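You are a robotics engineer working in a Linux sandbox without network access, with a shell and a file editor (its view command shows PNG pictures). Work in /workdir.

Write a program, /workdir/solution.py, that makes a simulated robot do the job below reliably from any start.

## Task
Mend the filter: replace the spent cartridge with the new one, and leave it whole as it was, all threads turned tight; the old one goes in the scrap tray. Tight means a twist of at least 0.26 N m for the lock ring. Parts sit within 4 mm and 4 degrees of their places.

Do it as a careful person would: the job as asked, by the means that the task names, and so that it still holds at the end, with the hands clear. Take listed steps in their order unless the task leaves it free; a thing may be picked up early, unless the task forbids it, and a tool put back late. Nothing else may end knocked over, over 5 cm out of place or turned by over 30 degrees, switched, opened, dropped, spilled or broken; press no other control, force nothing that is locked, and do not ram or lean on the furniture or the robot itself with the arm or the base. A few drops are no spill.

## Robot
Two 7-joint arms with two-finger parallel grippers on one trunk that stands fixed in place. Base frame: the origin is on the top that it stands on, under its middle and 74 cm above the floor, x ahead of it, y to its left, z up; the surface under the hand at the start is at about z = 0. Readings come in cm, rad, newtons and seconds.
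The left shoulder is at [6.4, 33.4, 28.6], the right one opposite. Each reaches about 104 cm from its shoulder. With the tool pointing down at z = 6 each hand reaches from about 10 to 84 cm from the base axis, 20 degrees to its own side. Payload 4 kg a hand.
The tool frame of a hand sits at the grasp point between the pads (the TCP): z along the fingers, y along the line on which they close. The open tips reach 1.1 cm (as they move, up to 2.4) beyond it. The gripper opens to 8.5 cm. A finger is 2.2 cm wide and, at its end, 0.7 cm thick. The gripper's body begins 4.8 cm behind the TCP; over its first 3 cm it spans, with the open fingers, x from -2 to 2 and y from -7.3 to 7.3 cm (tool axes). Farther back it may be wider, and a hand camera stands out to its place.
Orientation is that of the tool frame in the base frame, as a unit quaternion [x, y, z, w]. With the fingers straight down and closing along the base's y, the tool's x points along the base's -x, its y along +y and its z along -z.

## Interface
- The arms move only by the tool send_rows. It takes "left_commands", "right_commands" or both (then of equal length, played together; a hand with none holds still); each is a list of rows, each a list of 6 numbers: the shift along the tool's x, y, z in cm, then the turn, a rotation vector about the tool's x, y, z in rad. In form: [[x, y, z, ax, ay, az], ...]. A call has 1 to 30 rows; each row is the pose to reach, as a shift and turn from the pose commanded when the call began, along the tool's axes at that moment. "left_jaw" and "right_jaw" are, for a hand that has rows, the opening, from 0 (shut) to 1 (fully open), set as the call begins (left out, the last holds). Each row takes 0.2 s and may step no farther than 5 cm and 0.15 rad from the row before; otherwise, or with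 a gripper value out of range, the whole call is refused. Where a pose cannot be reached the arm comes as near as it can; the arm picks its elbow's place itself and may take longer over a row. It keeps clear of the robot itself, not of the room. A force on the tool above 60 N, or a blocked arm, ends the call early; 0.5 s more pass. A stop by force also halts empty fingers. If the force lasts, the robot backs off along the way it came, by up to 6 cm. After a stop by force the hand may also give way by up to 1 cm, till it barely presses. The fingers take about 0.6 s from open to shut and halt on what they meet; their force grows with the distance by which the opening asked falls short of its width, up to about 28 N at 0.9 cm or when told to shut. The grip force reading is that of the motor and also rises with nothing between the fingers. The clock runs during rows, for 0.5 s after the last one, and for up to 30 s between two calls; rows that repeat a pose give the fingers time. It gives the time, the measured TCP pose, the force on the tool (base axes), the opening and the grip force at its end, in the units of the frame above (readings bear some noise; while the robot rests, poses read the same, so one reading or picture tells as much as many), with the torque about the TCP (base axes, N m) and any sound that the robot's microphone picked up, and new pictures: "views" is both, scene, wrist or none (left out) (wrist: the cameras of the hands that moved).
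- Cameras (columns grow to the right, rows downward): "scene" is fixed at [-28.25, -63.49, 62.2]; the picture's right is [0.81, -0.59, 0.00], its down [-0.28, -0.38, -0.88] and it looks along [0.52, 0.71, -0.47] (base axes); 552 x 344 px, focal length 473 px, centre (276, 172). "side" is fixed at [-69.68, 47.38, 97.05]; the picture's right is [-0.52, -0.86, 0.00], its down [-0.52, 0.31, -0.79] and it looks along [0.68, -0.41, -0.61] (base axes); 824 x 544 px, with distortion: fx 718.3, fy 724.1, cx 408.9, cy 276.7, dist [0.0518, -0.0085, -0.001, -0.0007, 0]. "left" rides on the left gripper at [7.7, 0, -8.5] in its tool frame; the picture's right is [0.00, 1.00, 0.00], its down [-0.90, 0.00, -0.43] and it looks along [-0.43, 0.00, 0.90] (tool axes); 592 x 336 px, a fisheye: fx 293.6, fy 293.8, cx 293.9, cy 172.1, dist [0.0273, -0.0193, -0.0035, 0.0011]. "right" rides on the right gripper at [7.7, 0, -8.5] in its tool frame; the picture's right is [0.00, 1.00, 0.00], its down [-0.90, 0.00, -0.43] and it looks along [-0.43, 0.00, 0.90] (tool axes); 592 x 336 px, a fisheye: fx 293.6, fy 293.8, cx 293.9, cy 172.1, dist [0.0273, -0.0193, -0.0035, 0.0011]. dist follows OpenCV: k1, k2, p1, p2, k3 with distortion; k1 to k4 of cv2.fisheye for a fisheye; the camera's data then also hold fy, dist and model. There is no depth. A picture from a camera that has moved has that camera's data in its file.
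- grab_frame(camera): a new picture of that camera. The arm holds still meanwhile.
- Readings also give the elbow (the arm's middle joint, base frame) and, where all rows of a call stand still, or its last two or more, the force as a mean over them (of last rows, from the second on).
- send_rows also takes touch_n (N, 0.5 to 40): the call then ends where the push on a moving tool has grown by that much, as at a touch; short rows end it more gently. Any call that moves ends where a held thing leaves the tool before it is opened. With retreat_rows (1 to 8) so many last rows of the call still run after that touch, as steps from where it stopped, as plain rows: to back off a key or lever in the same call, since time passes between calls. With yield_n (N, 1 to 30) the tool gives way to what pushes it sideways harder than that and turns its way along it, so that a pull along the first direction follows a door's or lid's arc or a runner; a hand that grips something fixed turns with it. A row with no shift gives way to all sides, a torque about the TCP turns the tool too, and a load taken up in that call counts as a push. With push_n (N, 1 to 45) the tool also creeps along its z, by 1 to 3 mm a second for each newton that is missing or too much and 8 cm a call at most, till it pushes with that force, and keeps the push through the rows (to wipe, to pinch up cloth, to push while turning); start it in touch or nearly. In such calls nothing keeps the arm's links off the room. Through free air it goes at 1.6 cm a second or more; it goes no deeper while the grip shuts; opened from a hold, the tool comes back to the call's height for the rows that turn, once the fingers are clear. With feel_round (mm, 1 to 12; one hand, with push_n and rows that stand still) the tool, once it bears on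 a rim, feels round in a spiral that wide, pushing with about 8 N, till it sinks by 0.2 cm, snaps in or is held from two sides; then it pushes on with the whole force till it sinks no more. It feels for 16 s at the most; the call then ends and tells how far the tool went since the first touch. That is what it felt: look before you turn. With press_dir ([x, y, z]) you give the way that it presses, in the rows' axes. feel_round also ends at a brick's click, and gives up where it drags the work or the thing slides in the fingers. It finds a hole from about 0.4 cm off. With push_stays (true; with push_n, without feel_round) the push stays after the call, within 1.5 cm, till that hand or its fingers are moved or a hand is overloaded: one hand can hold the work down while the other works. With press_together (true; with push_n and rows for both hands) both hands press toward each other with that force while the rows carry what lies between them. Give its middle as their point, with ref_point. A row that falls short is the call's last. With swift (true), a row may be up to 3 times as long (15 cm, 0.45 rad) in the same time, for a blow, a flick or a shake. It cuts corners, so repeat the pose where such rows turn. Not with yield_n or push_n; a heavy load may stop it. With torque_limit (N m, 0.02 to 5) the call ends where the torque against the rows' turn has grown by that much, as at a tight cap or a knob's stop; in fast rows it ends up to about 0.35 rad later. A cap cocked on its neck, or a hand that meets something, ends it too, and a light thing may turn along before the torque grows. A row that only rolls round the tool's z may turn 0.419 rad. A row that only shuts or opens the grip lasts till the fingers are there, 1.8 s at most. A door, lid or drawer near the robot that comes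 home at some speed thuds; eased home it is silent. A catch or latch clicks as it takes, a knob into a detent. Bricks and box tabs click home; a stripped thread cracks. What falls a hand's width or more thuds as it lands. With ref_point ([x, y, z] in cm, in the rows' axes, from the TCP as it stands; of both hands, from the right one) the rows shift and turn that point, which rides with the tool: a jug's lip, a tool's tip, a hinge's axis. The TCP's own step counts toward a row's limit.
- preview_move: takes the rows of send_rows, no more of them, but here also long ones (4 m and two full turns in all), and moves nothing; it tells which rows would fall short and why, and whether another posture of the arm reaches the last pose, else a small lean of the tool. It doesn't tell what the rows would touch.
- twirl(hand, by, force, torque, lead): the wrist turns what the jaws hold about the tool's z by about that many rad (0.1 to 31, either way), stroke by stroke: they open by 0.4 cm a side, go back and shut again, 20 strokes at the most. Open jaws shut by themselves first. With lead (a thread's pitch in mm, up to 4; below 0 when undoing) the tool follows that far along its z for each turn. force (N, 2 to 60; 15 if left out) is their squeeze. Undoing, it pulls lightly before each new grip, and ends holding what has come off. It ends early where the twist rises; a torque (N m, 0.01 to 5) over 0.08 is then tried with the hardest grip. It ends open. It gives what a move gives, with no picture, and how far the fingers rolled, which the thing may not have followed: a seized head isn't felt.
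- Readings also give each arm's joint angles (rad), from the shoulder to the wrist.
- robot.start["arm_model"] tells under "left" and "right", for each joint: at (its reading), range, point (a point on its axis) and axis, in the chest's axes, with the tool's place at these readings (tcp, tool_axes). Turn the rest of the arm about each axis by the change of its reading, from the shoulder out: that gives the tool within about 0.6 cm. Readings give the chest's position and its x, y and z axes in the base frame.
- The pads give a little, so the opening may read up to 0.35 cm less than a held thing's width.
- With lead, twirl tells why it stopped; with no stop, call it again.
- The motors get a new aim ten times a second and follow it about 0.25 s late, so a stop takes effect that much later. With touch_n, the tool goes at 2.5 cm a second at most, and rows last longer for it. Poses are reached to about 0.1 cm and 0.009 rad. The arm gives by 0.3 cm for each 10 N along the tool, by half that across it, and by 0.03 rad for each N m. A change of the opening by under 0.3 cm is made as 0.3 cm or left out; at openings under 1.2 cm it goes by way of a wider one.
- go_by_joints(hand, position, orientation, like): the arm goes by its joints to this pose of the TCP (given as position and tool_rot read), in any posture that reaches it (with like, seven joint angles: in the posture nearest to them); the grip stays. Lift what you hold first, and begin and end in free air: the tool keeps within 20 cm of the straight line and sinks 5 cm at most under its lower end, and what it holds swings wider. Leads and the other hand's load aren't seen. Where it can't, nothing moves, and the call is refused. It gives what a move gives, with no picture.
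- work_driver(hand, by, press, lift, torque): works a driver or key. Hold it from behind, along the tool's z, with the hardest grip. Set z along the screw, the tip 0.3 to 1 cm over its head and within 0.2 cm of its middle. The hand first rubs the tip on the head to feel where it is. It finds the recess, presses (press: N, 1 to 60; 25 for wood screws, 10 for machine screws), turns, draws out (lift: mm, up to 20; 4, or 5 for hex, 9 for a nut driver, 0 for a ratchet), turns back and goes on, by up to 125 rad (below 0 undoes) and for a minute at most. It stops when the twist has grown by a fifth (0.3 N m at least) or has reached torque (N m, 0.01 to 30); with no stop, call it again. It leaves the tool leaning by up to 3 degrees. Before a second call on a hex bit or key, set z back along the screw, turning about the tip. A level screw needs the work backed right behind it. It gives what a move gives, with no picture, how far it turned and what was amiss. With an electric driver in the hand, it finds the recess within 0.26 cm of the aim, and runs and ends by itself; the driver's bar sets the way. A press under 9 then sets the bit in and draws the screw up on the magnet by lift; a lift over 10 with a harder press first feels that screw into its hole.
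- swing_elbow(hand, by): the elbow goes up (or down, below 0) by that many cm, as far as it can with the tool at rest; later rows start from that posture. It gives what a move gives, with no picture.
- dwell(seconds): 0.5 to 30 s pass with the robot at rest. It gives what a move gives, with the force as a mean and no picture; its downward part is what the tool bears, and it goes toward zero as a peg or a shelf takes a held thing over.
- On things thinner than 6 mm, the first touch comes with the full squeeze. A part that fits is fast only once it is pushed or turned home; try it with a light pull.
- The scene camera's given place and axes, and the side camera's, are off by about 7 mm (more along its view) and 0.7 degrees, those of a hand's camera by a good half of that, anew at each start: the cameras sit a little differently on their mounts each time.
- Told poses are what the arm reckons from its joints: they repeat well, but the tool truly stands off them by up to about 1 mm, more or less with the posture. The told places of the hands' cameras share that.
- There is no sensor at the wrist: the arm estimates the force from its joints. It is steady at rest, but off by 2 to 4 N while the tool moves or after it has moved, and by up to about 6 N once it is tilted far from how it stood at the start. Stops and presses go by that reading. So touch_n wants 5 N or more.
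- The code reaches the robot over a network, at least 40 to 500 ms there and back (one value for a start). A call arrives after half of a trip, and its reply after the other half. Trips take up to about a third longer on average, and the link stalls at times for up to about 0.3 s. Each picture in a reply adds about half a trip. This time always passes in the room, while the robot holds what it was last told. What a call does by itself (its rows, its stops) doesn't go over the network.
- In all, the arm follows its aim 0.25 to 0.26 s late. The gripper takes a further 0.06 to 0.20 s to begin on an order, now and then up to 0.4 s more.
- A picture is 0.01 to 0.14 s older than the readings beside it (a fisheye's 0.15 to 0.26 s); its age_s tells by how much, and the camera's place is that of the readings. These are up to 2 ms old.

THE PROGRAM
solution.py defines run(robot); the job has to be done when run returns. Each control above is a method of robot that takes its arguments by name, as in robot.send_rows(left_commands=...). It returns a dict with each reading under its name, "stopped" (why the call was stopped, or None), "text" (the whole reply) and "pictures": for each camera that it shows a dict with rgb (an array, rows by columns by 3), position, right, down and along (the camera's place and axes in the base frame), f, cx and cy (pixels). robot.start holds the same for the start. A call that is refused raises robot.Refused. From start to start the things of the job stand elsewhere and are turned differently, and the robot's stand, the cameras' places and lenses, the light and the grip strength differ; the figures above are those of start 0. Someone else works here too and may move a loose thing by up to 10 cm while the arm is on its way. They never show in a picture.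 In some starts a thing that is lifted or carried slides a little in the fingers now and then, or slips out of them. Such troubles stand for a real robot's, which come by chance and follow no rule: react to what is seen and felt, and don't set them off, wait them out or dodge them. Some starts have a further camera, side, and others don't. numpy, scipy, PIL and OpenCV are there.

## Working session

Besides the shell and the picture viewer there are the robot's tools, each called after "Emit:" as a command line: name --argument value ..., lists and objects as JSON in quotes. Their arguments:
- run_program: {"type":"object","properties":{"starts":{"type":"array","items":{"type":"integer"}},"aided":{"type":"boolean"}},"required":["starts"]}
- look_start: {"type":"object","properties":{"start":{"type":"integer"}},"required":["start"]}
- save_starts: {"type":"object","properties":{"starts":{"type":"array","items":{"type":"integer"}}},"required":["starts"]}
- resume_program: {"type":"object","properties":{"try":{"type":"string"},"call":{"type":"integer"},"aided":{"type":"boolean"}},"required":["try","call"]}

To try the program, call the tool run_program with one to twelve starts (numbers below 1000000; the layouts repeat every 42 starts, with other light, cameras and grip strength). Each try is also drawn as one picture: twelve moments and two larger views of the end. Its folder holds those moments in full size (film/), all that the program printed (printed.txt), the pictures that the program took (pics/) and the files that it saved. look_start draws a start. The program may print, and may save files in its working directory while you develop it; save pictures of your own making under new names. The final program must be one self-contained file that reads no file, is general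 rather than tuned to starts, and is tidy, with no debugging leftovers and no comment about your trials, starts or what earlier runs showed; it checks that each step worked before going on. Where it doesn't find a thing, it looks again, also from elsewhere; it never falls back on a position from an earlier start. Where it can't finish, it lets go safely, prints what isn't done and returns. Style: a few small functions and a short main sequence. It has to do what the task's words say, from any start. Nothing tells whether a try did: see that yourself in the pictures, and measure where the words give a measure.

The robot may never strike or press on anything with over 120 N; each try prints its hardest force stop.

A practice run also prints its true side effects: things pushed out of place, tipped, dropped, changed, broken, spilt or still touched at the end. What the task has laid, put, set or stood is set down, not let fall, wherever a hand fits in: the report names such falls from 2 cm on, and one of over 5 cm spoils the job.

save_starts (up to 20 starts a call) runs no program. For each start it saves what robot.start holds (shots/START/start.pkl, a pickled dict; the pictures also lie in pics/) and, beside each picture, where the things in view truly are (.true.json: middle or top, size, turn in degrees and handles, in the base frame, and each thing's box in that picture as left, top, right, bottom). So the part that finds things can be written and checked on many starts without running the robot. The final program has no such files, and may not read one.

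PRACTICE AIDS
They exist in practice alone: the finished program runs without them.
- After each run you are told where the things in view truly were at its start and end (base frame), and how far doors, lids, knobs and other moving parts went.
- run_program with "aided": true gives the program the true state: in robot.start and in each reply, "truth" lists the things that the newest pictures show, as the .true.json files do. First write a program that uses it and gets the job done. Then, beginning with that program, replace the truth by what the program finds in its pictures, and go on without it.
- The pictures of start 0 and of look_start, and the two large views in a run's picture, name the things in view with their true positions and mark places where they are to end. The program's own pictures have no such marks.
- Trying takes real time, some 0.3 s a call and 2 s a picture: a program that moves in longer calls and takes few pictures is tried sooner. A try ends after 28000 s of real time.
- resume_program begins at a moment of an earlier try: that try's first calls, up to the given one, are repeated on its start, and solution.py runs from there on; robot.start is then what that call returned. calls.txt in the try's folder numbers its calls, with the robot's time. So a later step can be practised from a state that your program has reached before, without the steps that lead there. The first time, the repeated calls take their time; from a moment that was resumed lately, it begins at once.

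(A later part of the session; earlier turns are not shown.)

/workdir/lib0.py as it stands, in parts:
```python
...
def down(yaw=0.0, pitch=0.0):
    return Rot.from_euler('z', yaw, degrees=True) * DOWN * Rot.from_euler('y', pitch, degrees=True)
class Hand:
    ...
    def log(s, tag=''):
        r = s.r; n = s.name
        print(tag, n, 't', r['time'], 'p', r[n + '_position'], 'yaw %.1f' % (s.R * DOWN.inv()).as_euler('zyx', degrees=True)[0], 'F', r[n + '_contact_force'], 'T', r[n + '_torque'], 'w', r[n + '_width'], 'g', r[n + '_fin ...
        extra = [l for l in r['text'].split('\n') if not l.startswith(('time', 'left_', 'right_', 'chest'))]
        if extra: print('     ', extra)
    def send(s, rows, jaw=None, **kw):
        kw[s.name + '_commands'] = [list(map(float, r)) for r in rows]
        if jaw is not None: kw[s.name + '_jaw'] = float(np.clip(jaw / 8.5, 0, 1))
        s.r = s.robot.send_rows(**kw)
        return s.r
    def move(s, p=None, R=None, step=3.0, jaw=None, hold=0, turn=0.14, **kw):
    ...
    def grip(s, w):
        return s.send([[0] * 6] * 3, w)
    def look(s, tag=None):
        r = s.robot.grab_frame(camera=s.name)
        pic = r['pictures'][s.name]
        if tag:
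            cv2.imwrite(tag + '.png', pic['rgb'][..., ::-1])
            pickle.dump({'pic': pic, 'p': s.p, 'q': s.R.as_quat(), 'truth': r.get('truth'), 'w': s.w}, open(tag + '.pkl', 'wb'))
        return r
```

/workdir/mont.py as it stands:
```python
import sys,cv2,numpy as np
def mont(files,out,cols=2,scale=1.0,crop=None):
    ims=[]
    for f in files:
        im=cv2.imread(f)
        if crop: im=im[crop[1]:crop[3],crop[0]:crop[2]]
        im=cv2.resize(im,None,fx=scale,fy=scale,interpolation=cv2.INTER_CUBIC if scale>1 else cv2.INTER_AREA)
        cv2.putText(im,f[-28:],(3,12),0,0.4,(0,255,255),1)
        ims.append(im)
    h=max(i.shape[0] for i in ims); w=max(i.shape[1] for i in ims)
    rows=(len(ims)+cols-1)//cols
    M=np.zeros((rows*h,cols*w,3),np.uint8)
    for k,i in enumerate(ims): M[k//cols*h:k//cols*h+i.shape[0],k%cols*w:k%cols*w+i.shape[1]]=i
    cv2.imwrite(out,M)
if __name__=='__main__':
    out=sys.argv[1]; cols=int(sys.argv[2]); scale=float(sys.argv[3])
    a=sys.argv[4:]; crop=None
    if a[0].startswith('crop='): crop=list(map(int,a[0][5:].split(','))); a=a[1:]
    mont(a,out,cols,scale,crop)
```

View /workdir/v/a.png

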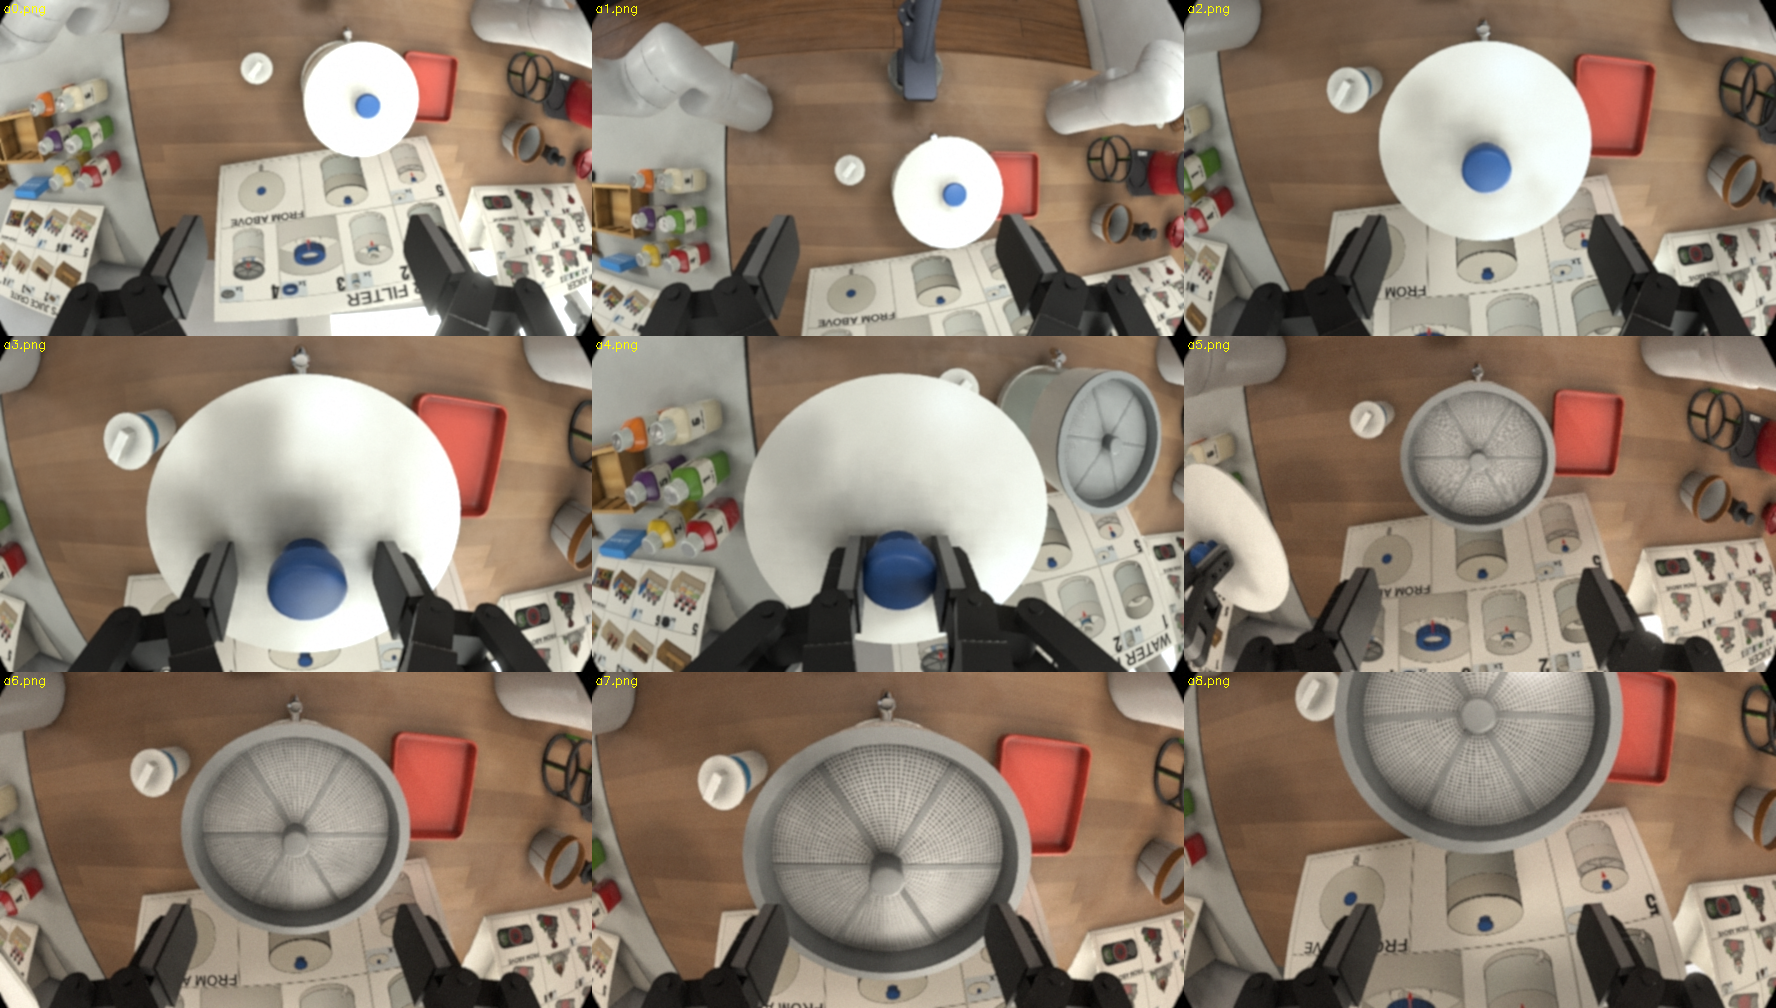

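```bash
cd /workdir; sed -i "s/if not l.startswith(('time', 'left_', 'right_', 'chest'))/if not l.startswith(('time', 'left_', 'right_', 'chest')) and 'joints allow' not in l/; s/, 'q', r\[n + '_joint angles'\], 'stop'/, 'q7', r[n + '_joint angles'][6], 'stop'/" lib0.py
cat > e1.py <<'E'
def run(robot):
    R = Hand(robot, 'right'); L = Hand(robot, 'left')
    c = np.array([21.5, 3.0, 0])
    R.move(c + [0, 0, 28], down(), jaw=5)
    R.move(c + [0, 0, 21.2], down(), step=1.5); R.log()
    R.grip(0); R.log()
    R.move(c + [0, 0, 27.0], step=1); R.log()
    R.move([24, -25, 27.0], step=3); R.log()
    R.move([24, -25, 6.0], step=3); R.log()
    R.move([24, -25, 3.5], step=0.3, touch_n=6); R.log()
    R.grip(5); R.log()
    R.move([24, -25, 27.0], step=3); R.log()
    R.move(c + [0, 0, 27.0], down(), jaw=3); R.log()
    R.move(c + [0, 0, 19.5], down()); R.log()
    R.move(c + [0, 0, 17.5], down(), step=0.2, touch_n=6); R.log(); R.look('a0')
    R.move(R.p + [0, 0, 0.5]); R.log()
    R.grip(0); R.log(); R.look('a1')
    R.move(c + [0, 0, 26.0], step=1); R.log()
    R.move([24, -25, 27.0], step=3); R.log(); R.look('a2')
    L.r = R.r
    L.move(c + [0, 0, 36], down()); L.log(); L.look('a3')
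    L.move(c + [0, 0, 26], down()); L.log(); L.look('a4')
    L.move(c + [0, 0, 20], down()); L.log(); r = L.look('a5'); print(r['truth'])
    L.move(c + [7.7, 0, 24], down()); L.log(); L.look('a6')
    L.move(c + [-2, 0, 24], down(0, -20)); L.log(); L.look('a7')
    L.move(c + [0, 0, 21], down(-90)); L.log(); L.look('a8')
    L.move(c + [0, 5, 36], down()); L.log()
    robot.grab_frame(camera='side')
E
cat lib0.py e1.py > solution.py
```

```text
(no output)
```

Emit:
run_program --starts '[2]' --aided true

```text
start 2: the program ran to its end; ended at 52 s after 33 calls; force stops 0; side effects: wf sieve is still touched; picture: runs/005_start2/film.png
truly, at the start (base frame, cm): new cartridge middle [18.5, -11.5, 4.3], turned -39.0 degrees; grit sieve middle [21.5, 3.0, 16.6], turned -90.0 degrees; filter lid middle [21.5, 3.0, 18.9], turned -90.0 degrees; scrap top [21.5, 19.5, 0.4], turned -90.0 degrees; leaflet middle [44.3, 1.8, 13.3], turned -81.0 degrees; water filter middle [20.0, 3.0, 8.6], turned -90.0 degrees; strainer basket middle [30.0, 44.5, 3.7], turned -90.0 degrees; leaflet middle [52.8, 57.0, 13.3], turned -90.0 degrees; pusher middle [33.0, 56.0, 4.5], turned -90.0 degrees
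truly, at the end (base frame, cm): new cartridge middle [18.5, -11.5, 4.3], turned -39.0 degrees; grit sieve middle [24.0, -24.9, 24.9], turned -90.0 degrees; filter lid middle [24.2, -24.9, 2.0], turned -90.0 degrees; lock ring middle [21.5, 3.0, 13.3], turned -90.0 degrees; spent cartridge middle [21.5, 3.0, 11.0], turned -90.0 degrees; scrap top [21.5, 19.5, 0.4], turned -90.0 degrees; water filter middle [20.0, 3.0, 8.6], turned -90.0 degrees; juice bottle middle [20.5, -46.5, 6.4], turned -90.0 degrees; juice bottle middle [28.5, -46.5, 6.4], turned -90.0 degrees; juice bottle middle [36.5, -46.5, 6.4], turned -90.0 degrees; leaflet middle [44.3, 1.8, 13.3], turned -81.0 degrees; juice bottle middle [20.5, -55.0, 6.4], turned -90.0 degrees; scrap tray middle [21.5, 19.5, 1.3], turned -90.0 degrees; juice bottle middle [28.5, -55.0, 6.4], turned -90.0 degrees; juice bottle middle [36.5, -55.0, 6.4], turned -90.0 degrees
] yaw -0.3 F [0.2, 0.7, 1.9] T [-0.12, -0.05, 0.05] w 8.52 g 0.0 q7 1.548 stop None
[{'name': 'new cartridge', 'centre': [18.5, -11.5, 4.3], 'size': [4.9, 4.9, 8.6], 'yaw': -39.0, 'tilt': 0, 'foot_top_z': [0.0, 8.6]}, {'name': 'grit sieve', 'centre': [24.0, -24.9, 24.9], 'size': [14.8, 14.8, 2.0], 'yaw': -90.0, 'tilt': 0, 'foot_top_z': [23.9, 25.9]}, {'name': 'filter lid', 'centre': [24.2, -24.9, 2.0], 'size': [14.8, 14.8, 4.0], 'yaw': -90.0, 'tilt': 0, 'foot_top_z': [0.0, 4.0]}, {'name': 'lock ring', 'centre': [21.5, 3.0, 13.3], 'size': [6.0, 5.8, 1.8], 'yaw': -90.0, 'tilt': 0, 'foot_top_z': [12.4, 14.2]}, {'name': 'spent cartridge', 'centre': [21.5, 3.0, 11.0], 'size': [4.9, 4.9, 8.6], 'yaw': -90.0, 'tilt': 0, 'foot_top_z': [6.7, 15.3]}, {'name': 'scrap', 'top': [21.5, 19.5, 0.4], 'size': [10.4, 12.4], 'yaw': -90.0}, {'name': 'water filter', 'centre':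 [20.0, 3.0, 8.6], 'size': [14.8, 17.8, 17.2], 'yaw': -90.0, 'tilt': 0, 'foot_top_z': [0.0, 17.2]}, {'name': 'leaflet', 'centre': [44.3, 1.8, 13.3], 'size': [42.0, 19.3, 26.5], 'yaw': -81.0, 'tilt': 0, 'foot_top_z': [0.0, 26.5]}, {'name': 'scrap tray', 'centre': [21.5, 19.5, 1.3], 'size': [11.0, 13.0, 2.5], 'yaw': -90.0, 'tilt': 0, 'foot_top_z': [0.0, 2.5]}, {'name': 'juice bottle', 'centre': [20.5, -46.5, 6.4], 'size': [4.8, 4.8, 12.8], 'yaw': -90.0, 'tilt': 0, 'foot_top_z': [0.0, 12.8]}, {'name': 'juice bottle', 'centre': [28.5, -46.5, 6.4], 'size': [4.8, 4.8, 12.8], 'yaw': -90.0, 'tilt': 0, 'foot_top_z': [0.0, 12.8]}, {'name': 'juice bottle', 'centre': [36.5, -46.5, 6.4], 'size': [4.8, 4.8, 12.8], 'yaw': -90.0, 'tilt': 0, 'foot_top_z': [0.0, 12.8]}, {'name': 'juice bottle', 'centre': [20.5, -55.0, 6.4], 'size': [4.8, 4.8, 12.8], 'yaw': -90.0, 'tilt': 0, 'foot_top_z': [0.0, 12.8]}, {'name': 'juice bottle', 'centre': [28.5, -55.0, 6.4], 'size': [4.8, 4.8, 12.8], 'yaw': -90.0, 'tilt': 0, 'foot_top_z': [0.0, 12.8]}, {'name': 'juice bottle', 'centre': [36.5, -55.0, 6.4], 'size': [4.8, 4.8, 12.8], 'yaw': -90.0, 'tilt': 0, 'foot_top_z': [0.0, 12.8]}]
 left t 42.5 p [29.24, 3.04, 24.07] yaw 0.1 F [0.2, 1.5, 0.3] T [-0.33, -0.1, 0.13] w 8.52 g 0.1 q7 1.742 stop None
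 left t 44.3 p [19.45, 2.99, 24.0] yaw 0.1 F [0.6, 0.3, -0.5] T [-0.06, 0.06, 0.17] w 8.52 g 0.1 q7 1.18 stop None
 left t 47.6 p [21.53, 3.0, 20.86] yaw -90.2 F [-0.3, 1.5, -0.4] T [-0.35, -0.16, 0.16] w 8.52 g 0.0 q7 2.779 stop None
 left t 51.1 p [21.46, 7.94, 36.05] yaw 0.3 F [-0.4, 1.3, -0.9] T [-0.16, -0.09, 0.05] w 8.52 g 0.1 q7 1.902 stop None
```

```bash
cd /workdir; head -16 runs/005_start2/printed.txt; cd runs/005_start2; python3 ../../mont.py ../../v/a.png 3 1 a?.png
```

```text
 right t 3.9 p [21.49, 2.97, 21.19] yaw 0.0 F [0.9, 0.6, 0.3] T [-0.18, 0.04, 0.01] w 5.04 g 0.0 q7 1.817 stop None
 right t 5.6 p [21.49, 2.97, 21.24] yaw 0.0 F [-0.1, -0.6, 1.6] T [0.02, -0.12, -0.08] w 2.95 g 41.6 q7 1.819 stop None
 right t 7.5 p [21.51, 2.97, 26.99] yaw 0.0 F [1.3, -0.4, 0.6] T [0.06, 0.06, -0.13] w 2.95 g 42.2 q7 1.854 stop None
 right t 10.2 p [23.91, -25.07, 26.9] yaw -0.0 F [0.6, -1.2, -0.5] T [-0.11, 0.03, -0.08] w 2.95 g 41.5 q7 2.737 stop None
 right t 13.4 p [24.03, -24.93, 10.79] yaw -0.1 F [-0.3, -1.7, -0.2] T [-0.09, -0.06, -0.16] w 2.95 g 42.2 q7 2.325 stop None
      ['right hand out of reach, approached as far as the arm can: row 6 (row 6: joint 4 at its end (1 is at the shoulder); short by 1.7 cm and 0.0 rad)']
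 right t 15.4 p [24.19, -24.88, 9.7] yaw 0.1 F [-0.3, -0.1, 1.4] T [-0.11, -0.13, -0.13] w 2.95 g 42.3 q7 1.41 stop None
      ['right hand out of reach, approached as far as the arm can: row 5 (row 5: joint 4 at its end (1 is at the shoulder); short by 0.4 cm and 0.0 rad)']
 right t 17.1 p [24.18, -24.87, 9.69] yaw 0.1 F [-0.3, -0.6, 1.9] T [-0.06, -0.12, -0.14] w 5.04 g 0.1 q7 1.41 stop None
 right t 19.0 p [23.96, -24.89, 27.01] yaw 0.2 F [-0.4, 1.5, 1.4] T [-0.35, 0.01, -0.17] w 5.04 g 0.1 q7 1.74 stop None
 right t 21.7 p [21.73, 3.02, 26.87] yaw -0.5 F [0.2, -0.6, 2.5] T [-0.02, -0.09, -0.16] w 3.04 g 0.0 q7 1.443 stop None
 right t 23.1 p [21.46, 2.98, 19.51] yaw 0.1 F [-0.2, -0.9, 0.3] T [0.01, -0.11, -0.13] w 3.04 g 0.1 q7 1.361 stop None
 right t 25.6 p [21.5, 3.04, 18.25] yaw 0.1 F [0.5, -0.8, 3.6] T [-0.06, 0.06, -0.06] w 3.04 g 0.4 q7 1.344 stop stopped in row 9 (right hand): the force on the tool changed by as much as was asked; the commanded pose now lies on the row's line, as far along as the tool got
      ["stopped in row 9 (right hand): the force on the tool changed by as much as was asked; the commanded pose now lies on the row's line, as far along as the tool got"]
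 right t 26.8 p [21.47, 2.96, 18.76] yaw 0.1 F [1.9, -0.5, 1.8] T [-0.11, 0.27, -0.07] w 3.04 g 0.0 q7 1.351 stop None
 right t 28.5 p [21.48, 2.95, 18.79] yaw 0.1 F [1.6, -0.7, 1.8] T [-0.07, 0.22, -0.07] w 1.76 g 41.6 q7 1.351 stop None
```

View /workdir/v/a.png

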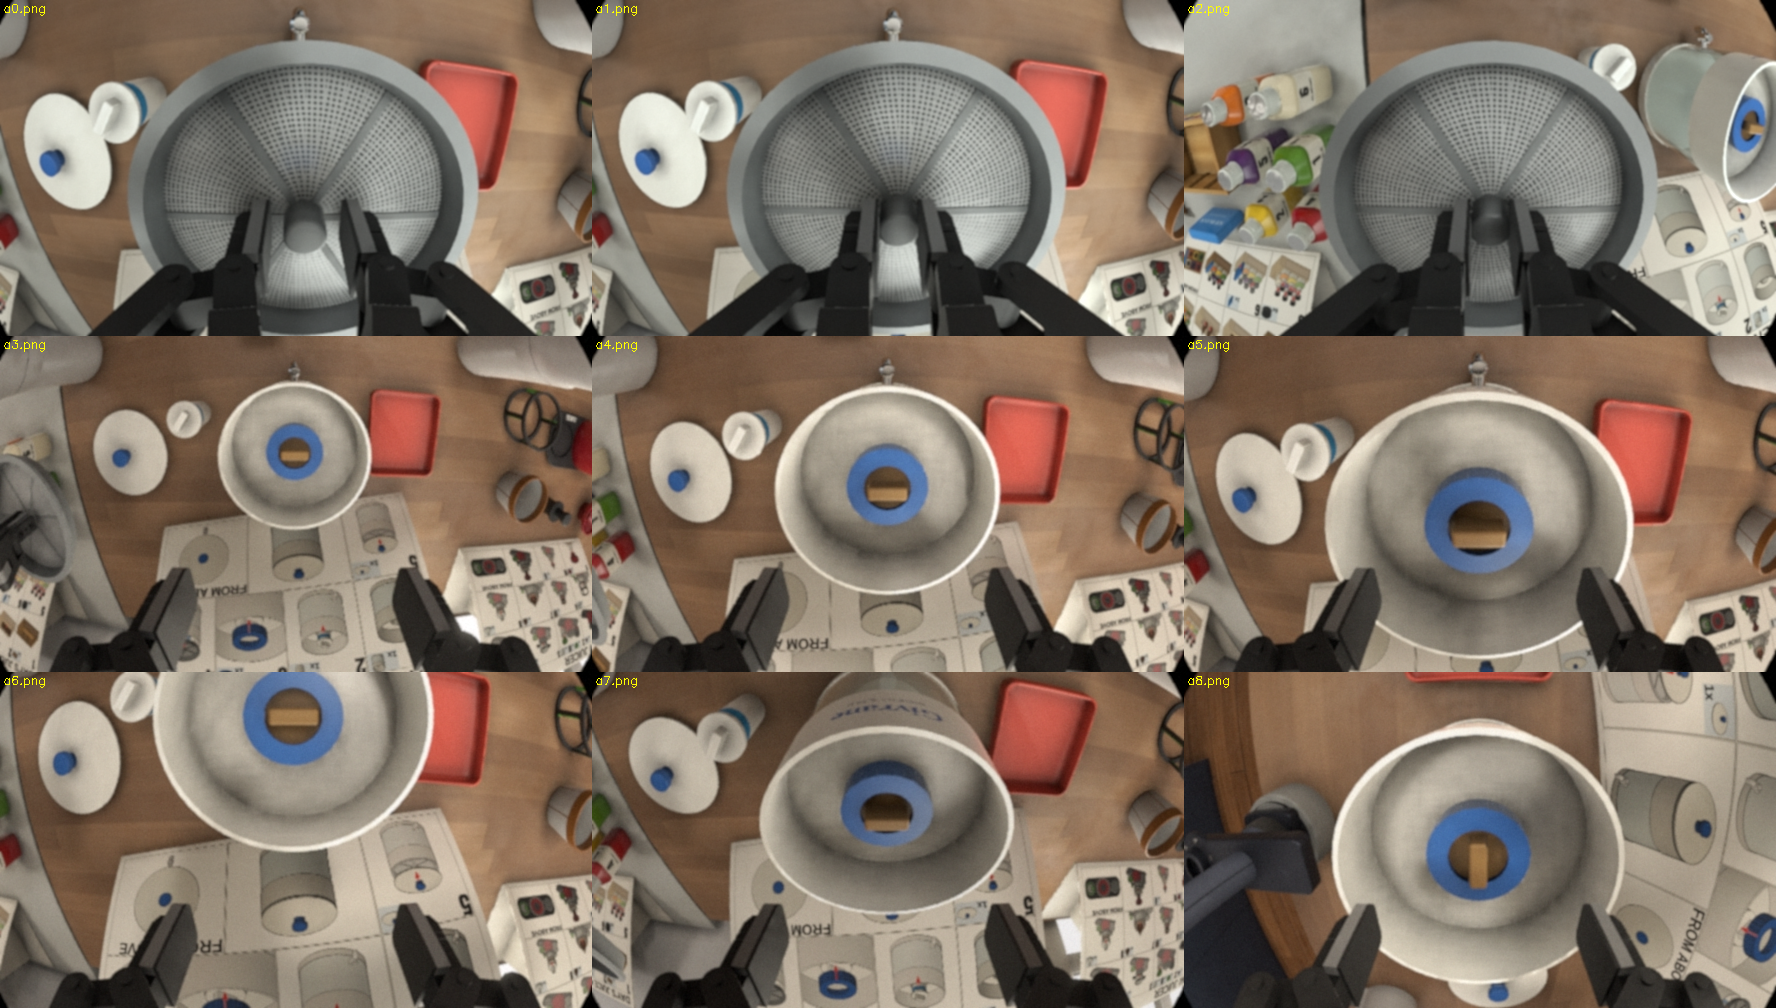

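```bash
cd /workdir; sed -i "s/'stop', r\['stopped'\])/'stop' if r['stopped'] else '')/" lib0.py
cat >> lib0.py <<'E'
def truth(r, *names):
    for t in r.get('truth') or []:
        if any(n in t['name'] for n in names): print('   ', t['name'], t.get('centre'), 'yaw', t['yaw'], 'tilt', t.get('tilt'))
E
cat > e1.py <<'E'
def run(robot):
    R = Hand(robot, 'right'); L = Hand(robot, 'left')
    c = np.array([21.5, 3.0, 0])
    R.move([45, -30, 45], down()); L.r = R.r
    L.move(c + [0, 0, 28], down(), jaw=5)
    L.move(c + [0, 0, 21.2], down(), step=1.5)
    L.grip(0)
    L.move(c + [0, 0, 27.0], step=1)
    L.move([24, -25, 27.0], step=3); L.log()
    L.move([24, -25, 6.0], step=3); L.log()
    L.move([24, -25, 3.5], step=0.3, touch_n=6); L.log()
    L.grip(5); L.log()
    L.move([24, -25, 27.0], step=3); L.log()
    L.move([35, 10, 40.0], step=3); L.move([45, 35, 45.0], step=3); L.log()
    R.r = L.r
    R.move(c + [0, 0, 35.0], down(), jaw=3)
    R.move(c + [0, 0, 18.7], down()); R.log()
    R.grip(0)
    R.move(c + [0, 0, 26.0], step=1)
    L.r = R.r; L.move([40, 60, 50.0], step=3); L.log(); R.r = L.r
    R.move([33, 32, 26.0], step=3); R.log()
    R.move([33, 32, 5.0], step=3); R.log()
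    R.move([33, 32, 2.0], step=0.3, touch_n=6); R.log()
    R.grip(3); R.move([33, 32, 26.0], step=3); R.look('a0')
    R.move(c + [0, 0, 26], down(), jaw=7.5); R.log()
    R.move(c + [0, 0, 16], down()); R.log(); R.look('a1')
    R.move(c + [0, 0, 12], down(), step=0.2, touch_n=6); R.log(); R.look('a2')
    R.move(c + [0, 0, 14.6], down()); R.log()
    R.grip(0); R.log(); truth(R.look('a3'), 'ring', 'water', 'spent')
    for k in range(10):
        R.send([[0, 0, 0, 0, 0, -0.025 * (i + 1)] for i in range(4)] + [[0, 0, 0, 0, 0, -0.1]] * 2); R.log()
        truth(R.look(), 'ring', 'water')
    R.look('a4')
E
cat lib0.py e1.py > solution.py
```

```text
(no output)
```

Emit:
run_program --starts '[2]' --aided true

```text
start 2: the program ran to its end; ended at 90 s after 52 calls; force stops 0; side effects: wf ring is still touched; picture: runs/006_start2/film.png
truly, at the start (base frame, cm): new cartridge middle [18.5, -11.5, 4.3], turned -39.0 degrees; grit sieve middle [21.5, 3.0, 16.6], turned -90.0 degrees; filter lid middle [21.5, 3.0, 18.9], turned -90.0 degrees; scrap top [21.5, 19.5, 0.4], turned -90.0 degrees; leaflet middle [44.3, 1.8, 13.3], turned -81.0 degrees; water filter middle [20.0, 3.0, 8.6], turned -90.0 degrees; strainer basket middle [30.0, 44.5, 3.7], turned -90.0 degrees; leaflet middle [52.8, 57.0, 13.3], turned -90.0 degrees; pusher middle [33.0, 56.0, 4.5], turned -90.0 degrees
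truly, at the end (base frame, cm): new cartridge middle [18.5, -11.5, 4.3], turned -39.0 degrees; grit sieve middle [33.0, 32.1, 1.0], turned -90.0 degrees; filter lid middle [24.0, -24.9, 2.0], turned -90.0 degrees; lock ring middle [21.5, 3.0, 13.3], turned -33.0 degrees; spent cartridge middle [21.5, 3.0, 11.0], turned -90.0 degrees; scrap top [21.5, 19.5, 0.4], turned -90.0 degrees; water filter middle [20.0, 3.0, 8.6], turned -90.0 degrees; scrap tray middle [21.5, 19.5, 1.3], turned -90.0 degrees; leaflet middle [44.3, 1.8, 13.3], turned -81.0 degrees; leaflet middle [52.8, 57.0, 13.3], turned -90.0 degrees; wiper frame middle [16.0, 44.5, 3.0], turned -90.0 degrees; strainer basket middle [30.0, 44.5, 3.7], turned -90.0 degrees
 as far along as the tool got"]
 right t 65.0 p [21.54, 2.96, 14.62] yaw 0.0 F [1.2, 0.4, -0.1] T [-0.13, 0.1, -0.06] w 7.56 g 0.1 q7 1.782 
 right t 66.7 p [21.53, 2.99, 14.61] yaw 0.0 F [-0.8, 0.0, 0.2] T [-0.08, -0.15, -0.03] w 6.0 g 41.6 q7 1.782 
    lock ring [21.5, 3.0, 13.3] yaw -90.0 tilt 0
    spent cartridge [21.5, 3.0, 11.0] yaw -90.0 tilt 0
    water filter [20.0, 3.0, 8.6] yaw -90.0 tilt 0
 right t 69.7 p [21.53, 2.99, 14.61] yaw 5.6 F [1.5, -0.5, 2.5] T [-0.19, 0.19, -0.05] w 6.0 g 41.2 q7 1.862 
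    lock ring [21.5, 3.0, 13.3] yaw -84.0 tilt 0
    water filter [20.0, 3.0, 8.6] yaw -90.0 tilt 0
 right t 71.8 p [21.53, 2.99, 14.62] yaw 11.6 F [2.9, 3.7, 0.6] T [-0.34, 0.26, -0.09] w 6.0 g 41.4 q7 1.95 
    lock ring [21.5, 3.0, 13.3] yaw -78.0 tilt 0
    water filter [20.0, 3.0, 8.6] yaw -90.0 tilt 0
 right t 74.0 p [21.52, 2.99, 14.62] yaw 17.0 F [3.3, 1.3, 1.9] T [0.11, 0.2, -0.04] w 6.0 g 41.3 q7 2.026 
    lock ring [21.5, 3.0, 13.3] yaw -73.0 tilt 0
    water filter [20.0, 3.0, 8.6] yaw -90.0 tilt 0
 right t 76.2 p [21.52, 2.99, 14.63] yaw 23.0 F [2.7, 2.7, 1.0] T [-0.17, 0.22, 0.06] w 6.0 g 42.0 q7 2.11 
    lock ring [21.5, 3.0, 13.3] yaw -67.0 tilt 0
    water filter [20.0, 3.0, 8.6] yaw -90.0 tilt 0
 right t 78.4 p [21.52, 3.0, 14.63] yaw 28.5 F [1.7, 4.8, 1.4] T [-0.61, -0.16, -0.03] w 6.0 g 42.0 q7 2.189 
    lock ring [21.5, 3.0, 13.3] yaw -61.0 tilt 0
    water filter [20.0, 3.0, 8.6] yaw -90.0 tilt 0
 right t 80.5 p [21.52, 3.0, 14.63] yaw 34.2 F [3.7, 1.6, 4.5] T [-0.07, 0.11, -0.09] w 6.0 g 41.8 q7 2.271 
    lock ring [21.5, 3.0, 13.3] yaw -56.0 tilt 0
    water filter [20.0, 3.0, 8.6] yaw -90.0 tilt 0
 right t 82.7 p [21.52, 3.0, 14.64] yaw 40.2 F [-0.1, 1.1, 4.3] T [-0.22, -0.57, -0.21] w 6.0 g 41.5 q7 2.356 
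    lock ring [21.5, 3.0, 13.3] yaw -50.0 tilt 0
    water filter [20.0, 3.0, 8.6] yaw -90.0 tilt 0
 right t 84.9 p [21.52, 3.0, 14.64] yaw 45.8 F [0.7, 2.8, 2.0] T [-0.32, -0.45, -0.24] w 6.0 g 41.3 q7 2.435 
    lock ring [21.5, 3.0, 13.3] yaw -44.0 tilt 0
    water filter [20.0, 3.0, 8.6] yaw -90.0 tilt 0
 right t 87.2 p [21.51, 3.0, 14.65] yaw 51.7 F [1.5, 3.1, 2.5] T [-0.19, -0.29, -0.1] w 6.0 g 41.8 q7 2.515 
    lock ring [21.5, 3.0, 13.3] yaw -38.0 tilt 0
    water filter [20.0, 3.0, 8.6] yaw -90.0 tilt 0
 right t 89.4 p [21.5, 3.0, 14.65] yaw 57.1 F [0.7, -0.1, 3.7] T [-0.05, -0.2, -0.11] w 6.0 g 41.4 q7 2.604 
    lock ring [21.5, 3.0, 13.3] yaw -33.0 tilt 0
    water filter [20.0, 3.0, 8.6] yaw -90.0 tilt 0
```

```bash
cd /workdir; head -22 runs/006_start2/printed.txt | cut -c1-170; cd runs/006_start2; tail -32 calls.txt | cut -c1-100; python3 ../../mont.py ../../v/a.png 3 1 a?.png film/11*
```

```text
 left t 14.1 p [23.91, -24.98, 26.86] yaw -0.1 F [-0.9, 0.6, -0.6] T [-0.18, -0.13, 0.06] w 2.95 g 41.7 q7 1.56 
 left t 16.1 p [24.0, -25.01, 6.01] yaw -0.1 F [-0.9, 0.8, -0.9] T [-0.23, -0.27, -0.01] w 2.95 g 42.0 q7 1.415 
 left t 18.7 p [24.0, -25.0, 4.36] yaw -0.1 F [-0.5, 0.9, 0.5] T [-0.17, -0.1, 0.09] w 2.95 g 41.5 q7 1.41 stop
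      ["stopped in row 9 (left hand): the force on the tool changed by as much as was asked; the commanded pose now lies on the row's line, as far along as the tool got"]
 left t 20.4 p [24.0, -25.0, 4.35] yaw -0.1 F [-0.4, 0.5, -0.1] T [-0.1, -0.12, 0.06] w 5.04 g 0.0 q7 1.408 
 left t 22.8 p [23.94, -25.03, 27.01] yaw -0.1 F [-0.9, 0.8, -0.3] T [-0.21, -0.31, 0.07] w 5.04 g 0.1 q7 1.573 
 left t 28.8 p [45.03, 35.05, 45.06] yaw -0.1 F [0.1, -0.6, -0.4] T [-0.03, -0.1, -0.01] w 5.04 g 0.0 q7 2.831 
 right t 34.2 p [21.58, 2.95, 18.69] yaw 0.0 F [0.9, -0.3, 3.0] T [-0.1, 0.05, -0.09] w 3.04 g 0.1 q7 1.749 
 left t 40.2 p [41.8, 51.07, 48.14] yaw 0.0 F [-0.7, 0.3, 0.6] T [-0.1, -0.21, 0.13] w 5.04 g 0.0 q7 3.065 
      ['left hand out of reach, approached as far as the arm can: row 6 (row 6: joint 6, 7 at its end (1 is at the shoulder); short by 0.7 cm and 0.0 rad)']
 right t 43.6 p [32.06, 29.78, 25.94] yaw 0.0 F [-0.8, -1.4, 0.8] T [-0.03, -0.18, -0.24] w 1.76 g 42.1 q7 1.96 
      ['right hand out of reach, approached as far as the arm can: row 11 (row 11: joint 4 at its end (1 is at the shoulder); short by 2.3 cm and 0.0 rad)']
 right t 46.2 p [33.03, 32.0, 5.07] yaw 0.0 F [-1.0, 0.2, -0.4] T [0.01, -0.09, 0.0] w 1.76 g 41.5 q7 1.88 
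 right t 49.0 p [33.05, 32.02, 3.08] yaw 0.0 F [0.6, -1.4, 2.2] T [0.12, 0.08, -0.02] w 1.76 g 41.8 q7 1.876 stop
      ["stopped in row 10 (right hand): the force on the tool changed by as much as was asked; the commanded pose now lies on the row's line, as far along as the tool got
 right t 57.7 p [21.59, 3.03, 25.92] yaw 0.0 F [-0.1, -3.0, 2.1] T [0.28, -0.05, -0.12] w 7.56 g 0.1 q7 1.859 
 right t 59.4 p [21.43, 3.0, 16.0] yaw 0.0 F [0.9, -0.8, 2.2] T [0.05, 0.25, -0.18] w 7.56 g 0.1 q7 1.798 
 right t 63.7 p [21.54, 2.99, 13.56] yaw 0.0 F [0.4, -0.2, 3.3] T [-0.29, 0.0, -0.17] w 7.56 g 0.5 q7 1.773 stop
      ["stopped in row 16 (right hand): the force on the tool changed by as much as was asked; the commanded pose now lies on the row's line, as far along as the tool got
 right t 65.0 p [21.54, 2.96, 14.62] yaw 0.0 F [1.2, 0.4, -0.1] T [-0.13, 0.1, -0.06] w 7.56 g 0.1 q7 1.782 
 right t 66.7 p [21.53, 2.99, 14.61] yaw 0.0 F [-0.8, 0.0, 0.2] T [-0.08, -0.15, -0.03] w 6.0 g 41.6 q7 1.782 
    lock ring [21.5, 3.0, 13.3] yaw -90.0 tilt 0
21 50.5 s send_rows
22 53.2 s send_rows
23 53.5 s grab_frame
24 57.7 s send_rows
25 59.4 s send_rows
26 59.7 s grab_frame
27 63.7 s send_rows
28 63.9 s grab_frame
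29 65.0 s send_rows
30 66.7 s send_rows
31 66.9 s grab_frame
32 69.7 s send_rows
33 69.9 s grab_frame
34 71.8 s send_rows
35 72.0 s grab_frame
36 74.0 s send_rows
37 74.2 s grab_frame
38 76.2 s send_rows
39 76.4 s grab_frame
40 78.4 s send_rows
41 78.6 s grab_frame
42 80.5 s send_rows
43 80.7 s grab_frame
44 82.7 s send_rows
45 82.9 s grab_frame
46 84.9 s send_rows
47 85.1 s grab_frame
48 87.2 s send_rows
49 87.4 s grab_frame
50 89.4 s send_rows
51 89.6 s grab_frame
52 89.9 s grab_frame
```

View /workdir/v/a.png

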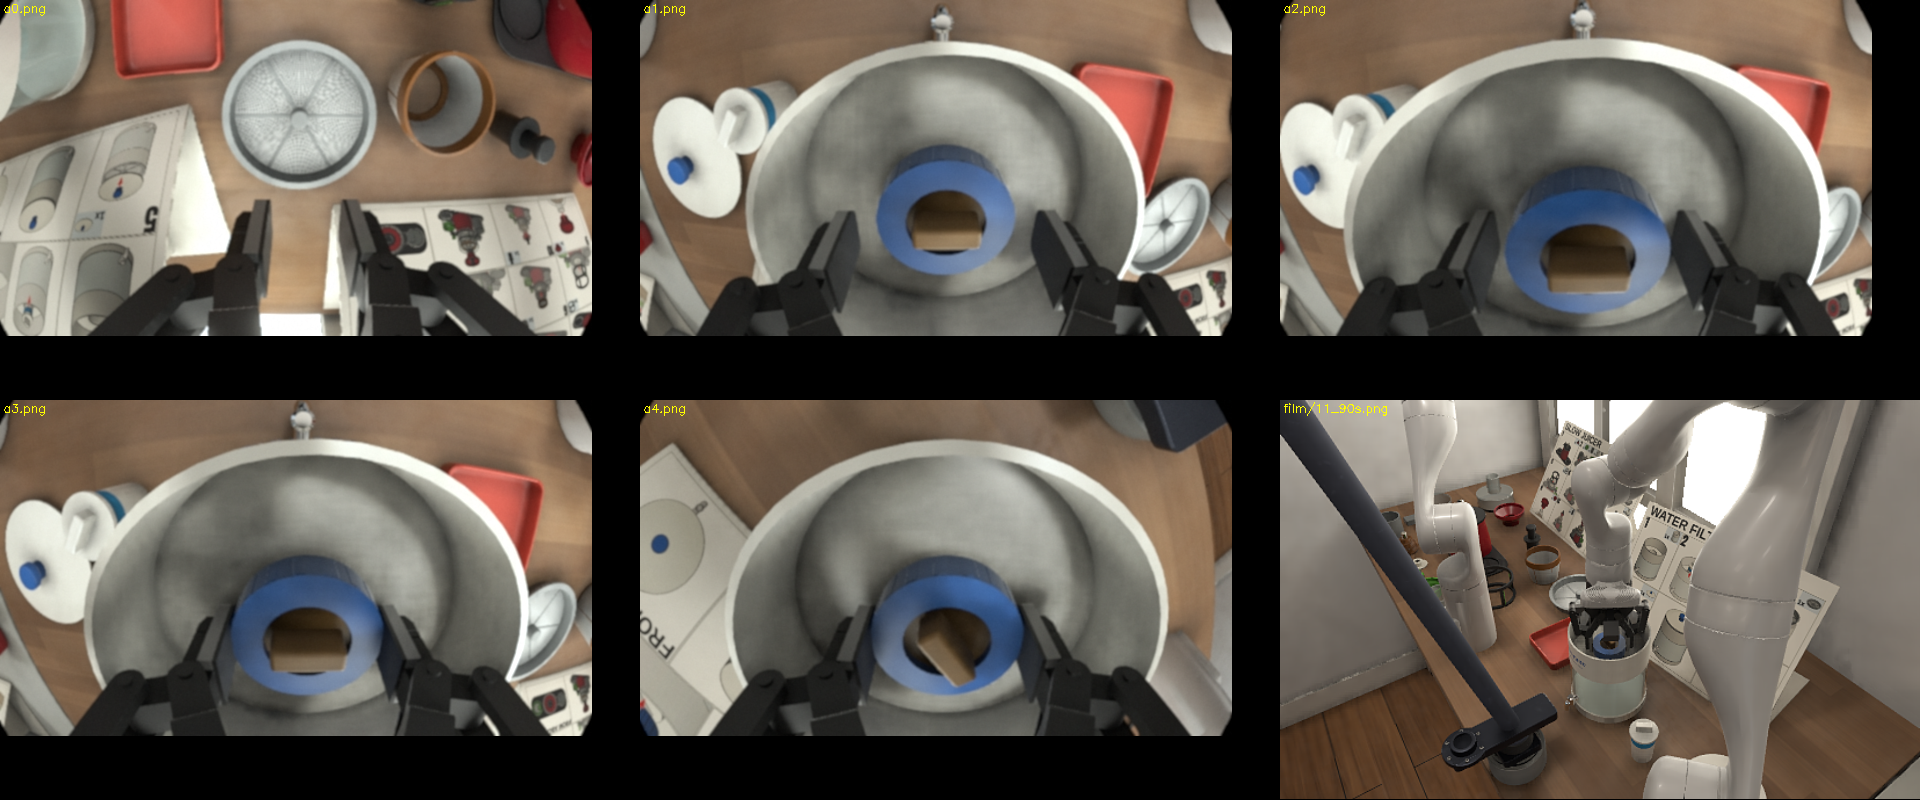

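```bash
cd /workdir; cat > e1.py <<'E'
def run(robot):
    R = Hand(robot, 'right'); L = Hand(robot, 'left')
    c = np.array([21.5, 3.0, 0])
    for k in range(8):
        R.r = robot.twirl(hand='right', by=-3.14, force=30, lead=-3); R.log()
        truth(R.look(), 'ring', 'water', 'spent')
        if R.w < 6.2: break
    R.look('a0')
    R.move(R.p + [0, 0, 1], step=0.3); R.log()
    truth(R.look('a1'), 'ring', 'water', 'spent')
E
cat lib0.py e1.py > solution.py
```

```text
(no output)
```

Emit:
resume_program --try "006_start2" --call 30 --aided true

```text
start 2: the program ran to its end; ended at 152 s after 11 calls; force stops 0; side effects: wf ring is still touched; picture: runs/007_start2/film.png
truly, at the start (base frame, cm): new cartridge middle [18.5, -11.5, 4.3], turned -39.0 degrees; grit sieve middle [21.5, 3.0, 16.6], turned -90.0 degrees; filter lid middle [21.5, 3.0, 18.9], turned -90.0 degrees; scrap top [21.5, 19.5, 0.4], turned -90.0 degrees; leaflet middle [44.3, 1.8, 13.3], turned -81.0 degrees; water filter middle [20.0, 3.0, 8.6], turned -90.0 degrees; strainer basket middle [30.0, 44.5, 3.7], turned -90.0 degrees; leaflet middle [52.8, 57.0, 13.3], turned -90.0 degrees; pusher middle [33.0, 56.0, 4.5], turned -90.0 degrees
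truly, at the end (base frame, cm): new cartridge middle [18.5, -11.5, 4.3], turned -39.0 degrees; grit sieve middle [33.0, 32.1, 1.0], turned -90.0 degrees; filter lid middle [24.0, -24.9, 2.0], turned -90.0 degrees; lock ring middle [21.5, 3.0, 15.3], turned -160.0 degrees; spent cartridge middle [21.5, 3.0, 11.0], turned -90.0 degrees; scrap top [21.5, 19.5, 0.4], turned -90.0 degrees; water filter middle [20.0, 3.0, 8.6], turned -90.0 degrees; scrap tray middle [21.5, 19.5, 1.3], turned -90.0 degrees; leaflet middle [44.3, 1.8, 13.3], turned -81.0 degrees; leaflet middle [52.8, 57.0, 13.3], turned -90.0 degrees; wiper frame middle [16.0, 44.5, 3.0], turned -90.0 degrees; strainer basket middle [30.0, 44.5, 3.7], turned -90.0 degrees
 right t 91.6 p [21.56, 2.99, 14.83] yaw -0.3 F [0.4, -1.9, 2.3] T [0.1, 0.15, -0.1] w 7.4 g 0.1 q7 1.499 
      ['fingers rolled: -3.142', 'strokes: 3']
    lock ring [21.5, 3.0, 13.4] yaw 89.0 tilt 0
    spent cartridge [21.5, 3.0, 11.0] yaw -90.0 tilt 0
    water filter [20.0, 3.0, 8.6] yaw -90.0 tilt 0
 right t 116.2 p [21.52, 2.96, 15.04] yaw 0.0 F [0.0, -0.7, 0.3] T [-0.07, -0.03, -0.12] w 7.4 g 0.0 q7 1.482 
      ['fingers rolled: -3.142', 'strokes: 3']
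    lock ring [21.5, 3.0, 13.6] yaw -90.0 tilt 0
    spent cartridge [21.5, 3.0, 11.0] yaw -90.0 tilt 0
    water filter [20.0, 3.0, 8.6] yaw -90.0 tilt 0
 right t 140.7 p [21.54, 2.99, 15.28] yaw 0.1 F [1.3, -0.3, 2.9] T [0.04, 0.16, 0.02] w 7.4 g 0.1 q7 1.473 
      ['fingers rolled: -3.142', 'strokes: 3']
    lock ring [21.5, 3.0, 13.7] yaw 90.0 tilt 0
    spent cartridge [21.5, 3.0, 11.0] yaw -90.0 tilt 0
    water filter [20.0, 3.0, 8.6] yaw -90.0 tilt 0
 right t 149.2 p [21.53, 2.97, 15.86] yaw 110.2 F [1.3, -0.1, 1.1] T [-0.15, 0.16, -0.3] w 6.0 g 41.2 q7 2.962 stop
      ['fingers rolled: -1.92', 'strokes: 2', 'stopped: it has come off its thread and is still held']
    lock ring [21.5, 3.0, 14.3] yaw -160.0 tilt 1
    spent cartridge [21.5, 3.0, 11.0] yaw -90.0 tilt 0
    water filter [20.0, 3.0, 8.6] yaw -90.0 tilt 0
 right t 151.4 p [21.54, 3.01, 16.87] yaw 110.2 F [0.5, -0.2, 0.4] T [-0.12, -0.13, -0.21] w 6.0 g 41.1 q7 2.976 
    lock ring [21.5, 3.0, 15.3] yaw -160.0 tilt 1
    spent cartridge [21.5, 3.0, 11.0] yaw -90.0 tilt 0
    water filter [20.0, 3.0, 8.6] yaw -90.0 tilt 0
```

```bash
cd /workdir; tail -3 runs/007_start2/calls.txt; cat > e1.py <<'E'
def run(robot):
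    R = Hand(robot, 'right'); L = Hand(robot, 'left')
    c = np.array([21.5, 3.0, 0])
    R.move(c + [0, 0, 24], step=1); R.move(c + [0, 0, 27], down()); R.log()
    R.move([8, 17, 27]); R.log(); R.look('a0')
    R.move([8, 17, 4]); R.log(); R.move([8, 17, 1.5], step=0.3, touch_n=6); R.log()
    R.grip(7.5); R.move([8, 17, 27]); truth(R.look(), 'ring')
    R.move(c + [0, 0, 24], down(0)); R.move(c + [0, 0, 18], down(0)); R.look('a1')
    R.move(c + [0, 0, 20], down(90), jaw=3); R.log(); R.look('a2')
    R.move(c + [0, 0, 17.5]); R.move(c + [0, 0, 14], step=0.3, touch_n=6); R.log()
    R.move(R.p + [0, 0, 0.3]); R.grip(0); R.log(); R.look('a3')
    for k in range(5):
        R.move(R.p + [0, 0, 0.3], step=0.1, hold=2); R.log()
    R.move(c + [0, 0, 29], step=1); R.log(); truth(R.look('a4'), 'spent', 'water')
    R.move([21.5, 19.5, 29], down(0)); R.move([21.5, 19.5, 12]); R.log()
    R.move([21.5, 19.5, 8], step=0.3, touch_n=6); R.log()
    R.grip(4); R.move([21.5, 19.5, 27]); truth(R.look('a5'), 'spent')
    R.move(c + [0, 0, 24], down(0), jaw=8.5); R.move(c + [0, 0, 18], down(0)); R.look('a6')
    R.move(c + [7.7, 0, 22], down(0)); R.look('a7')
    R.move(c + [0, 0, 22], down(90)); R.move(c + [0, 0, 18], down(90)); R.look('a8')
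    R.move(c + [0, 0, 27], down(0))
E
cat lib0.py e1.py > solution.py
```

```text
39 149.8 s grab_frame
40 151.4 s send_rows
41 151.6 s grab_frame
```

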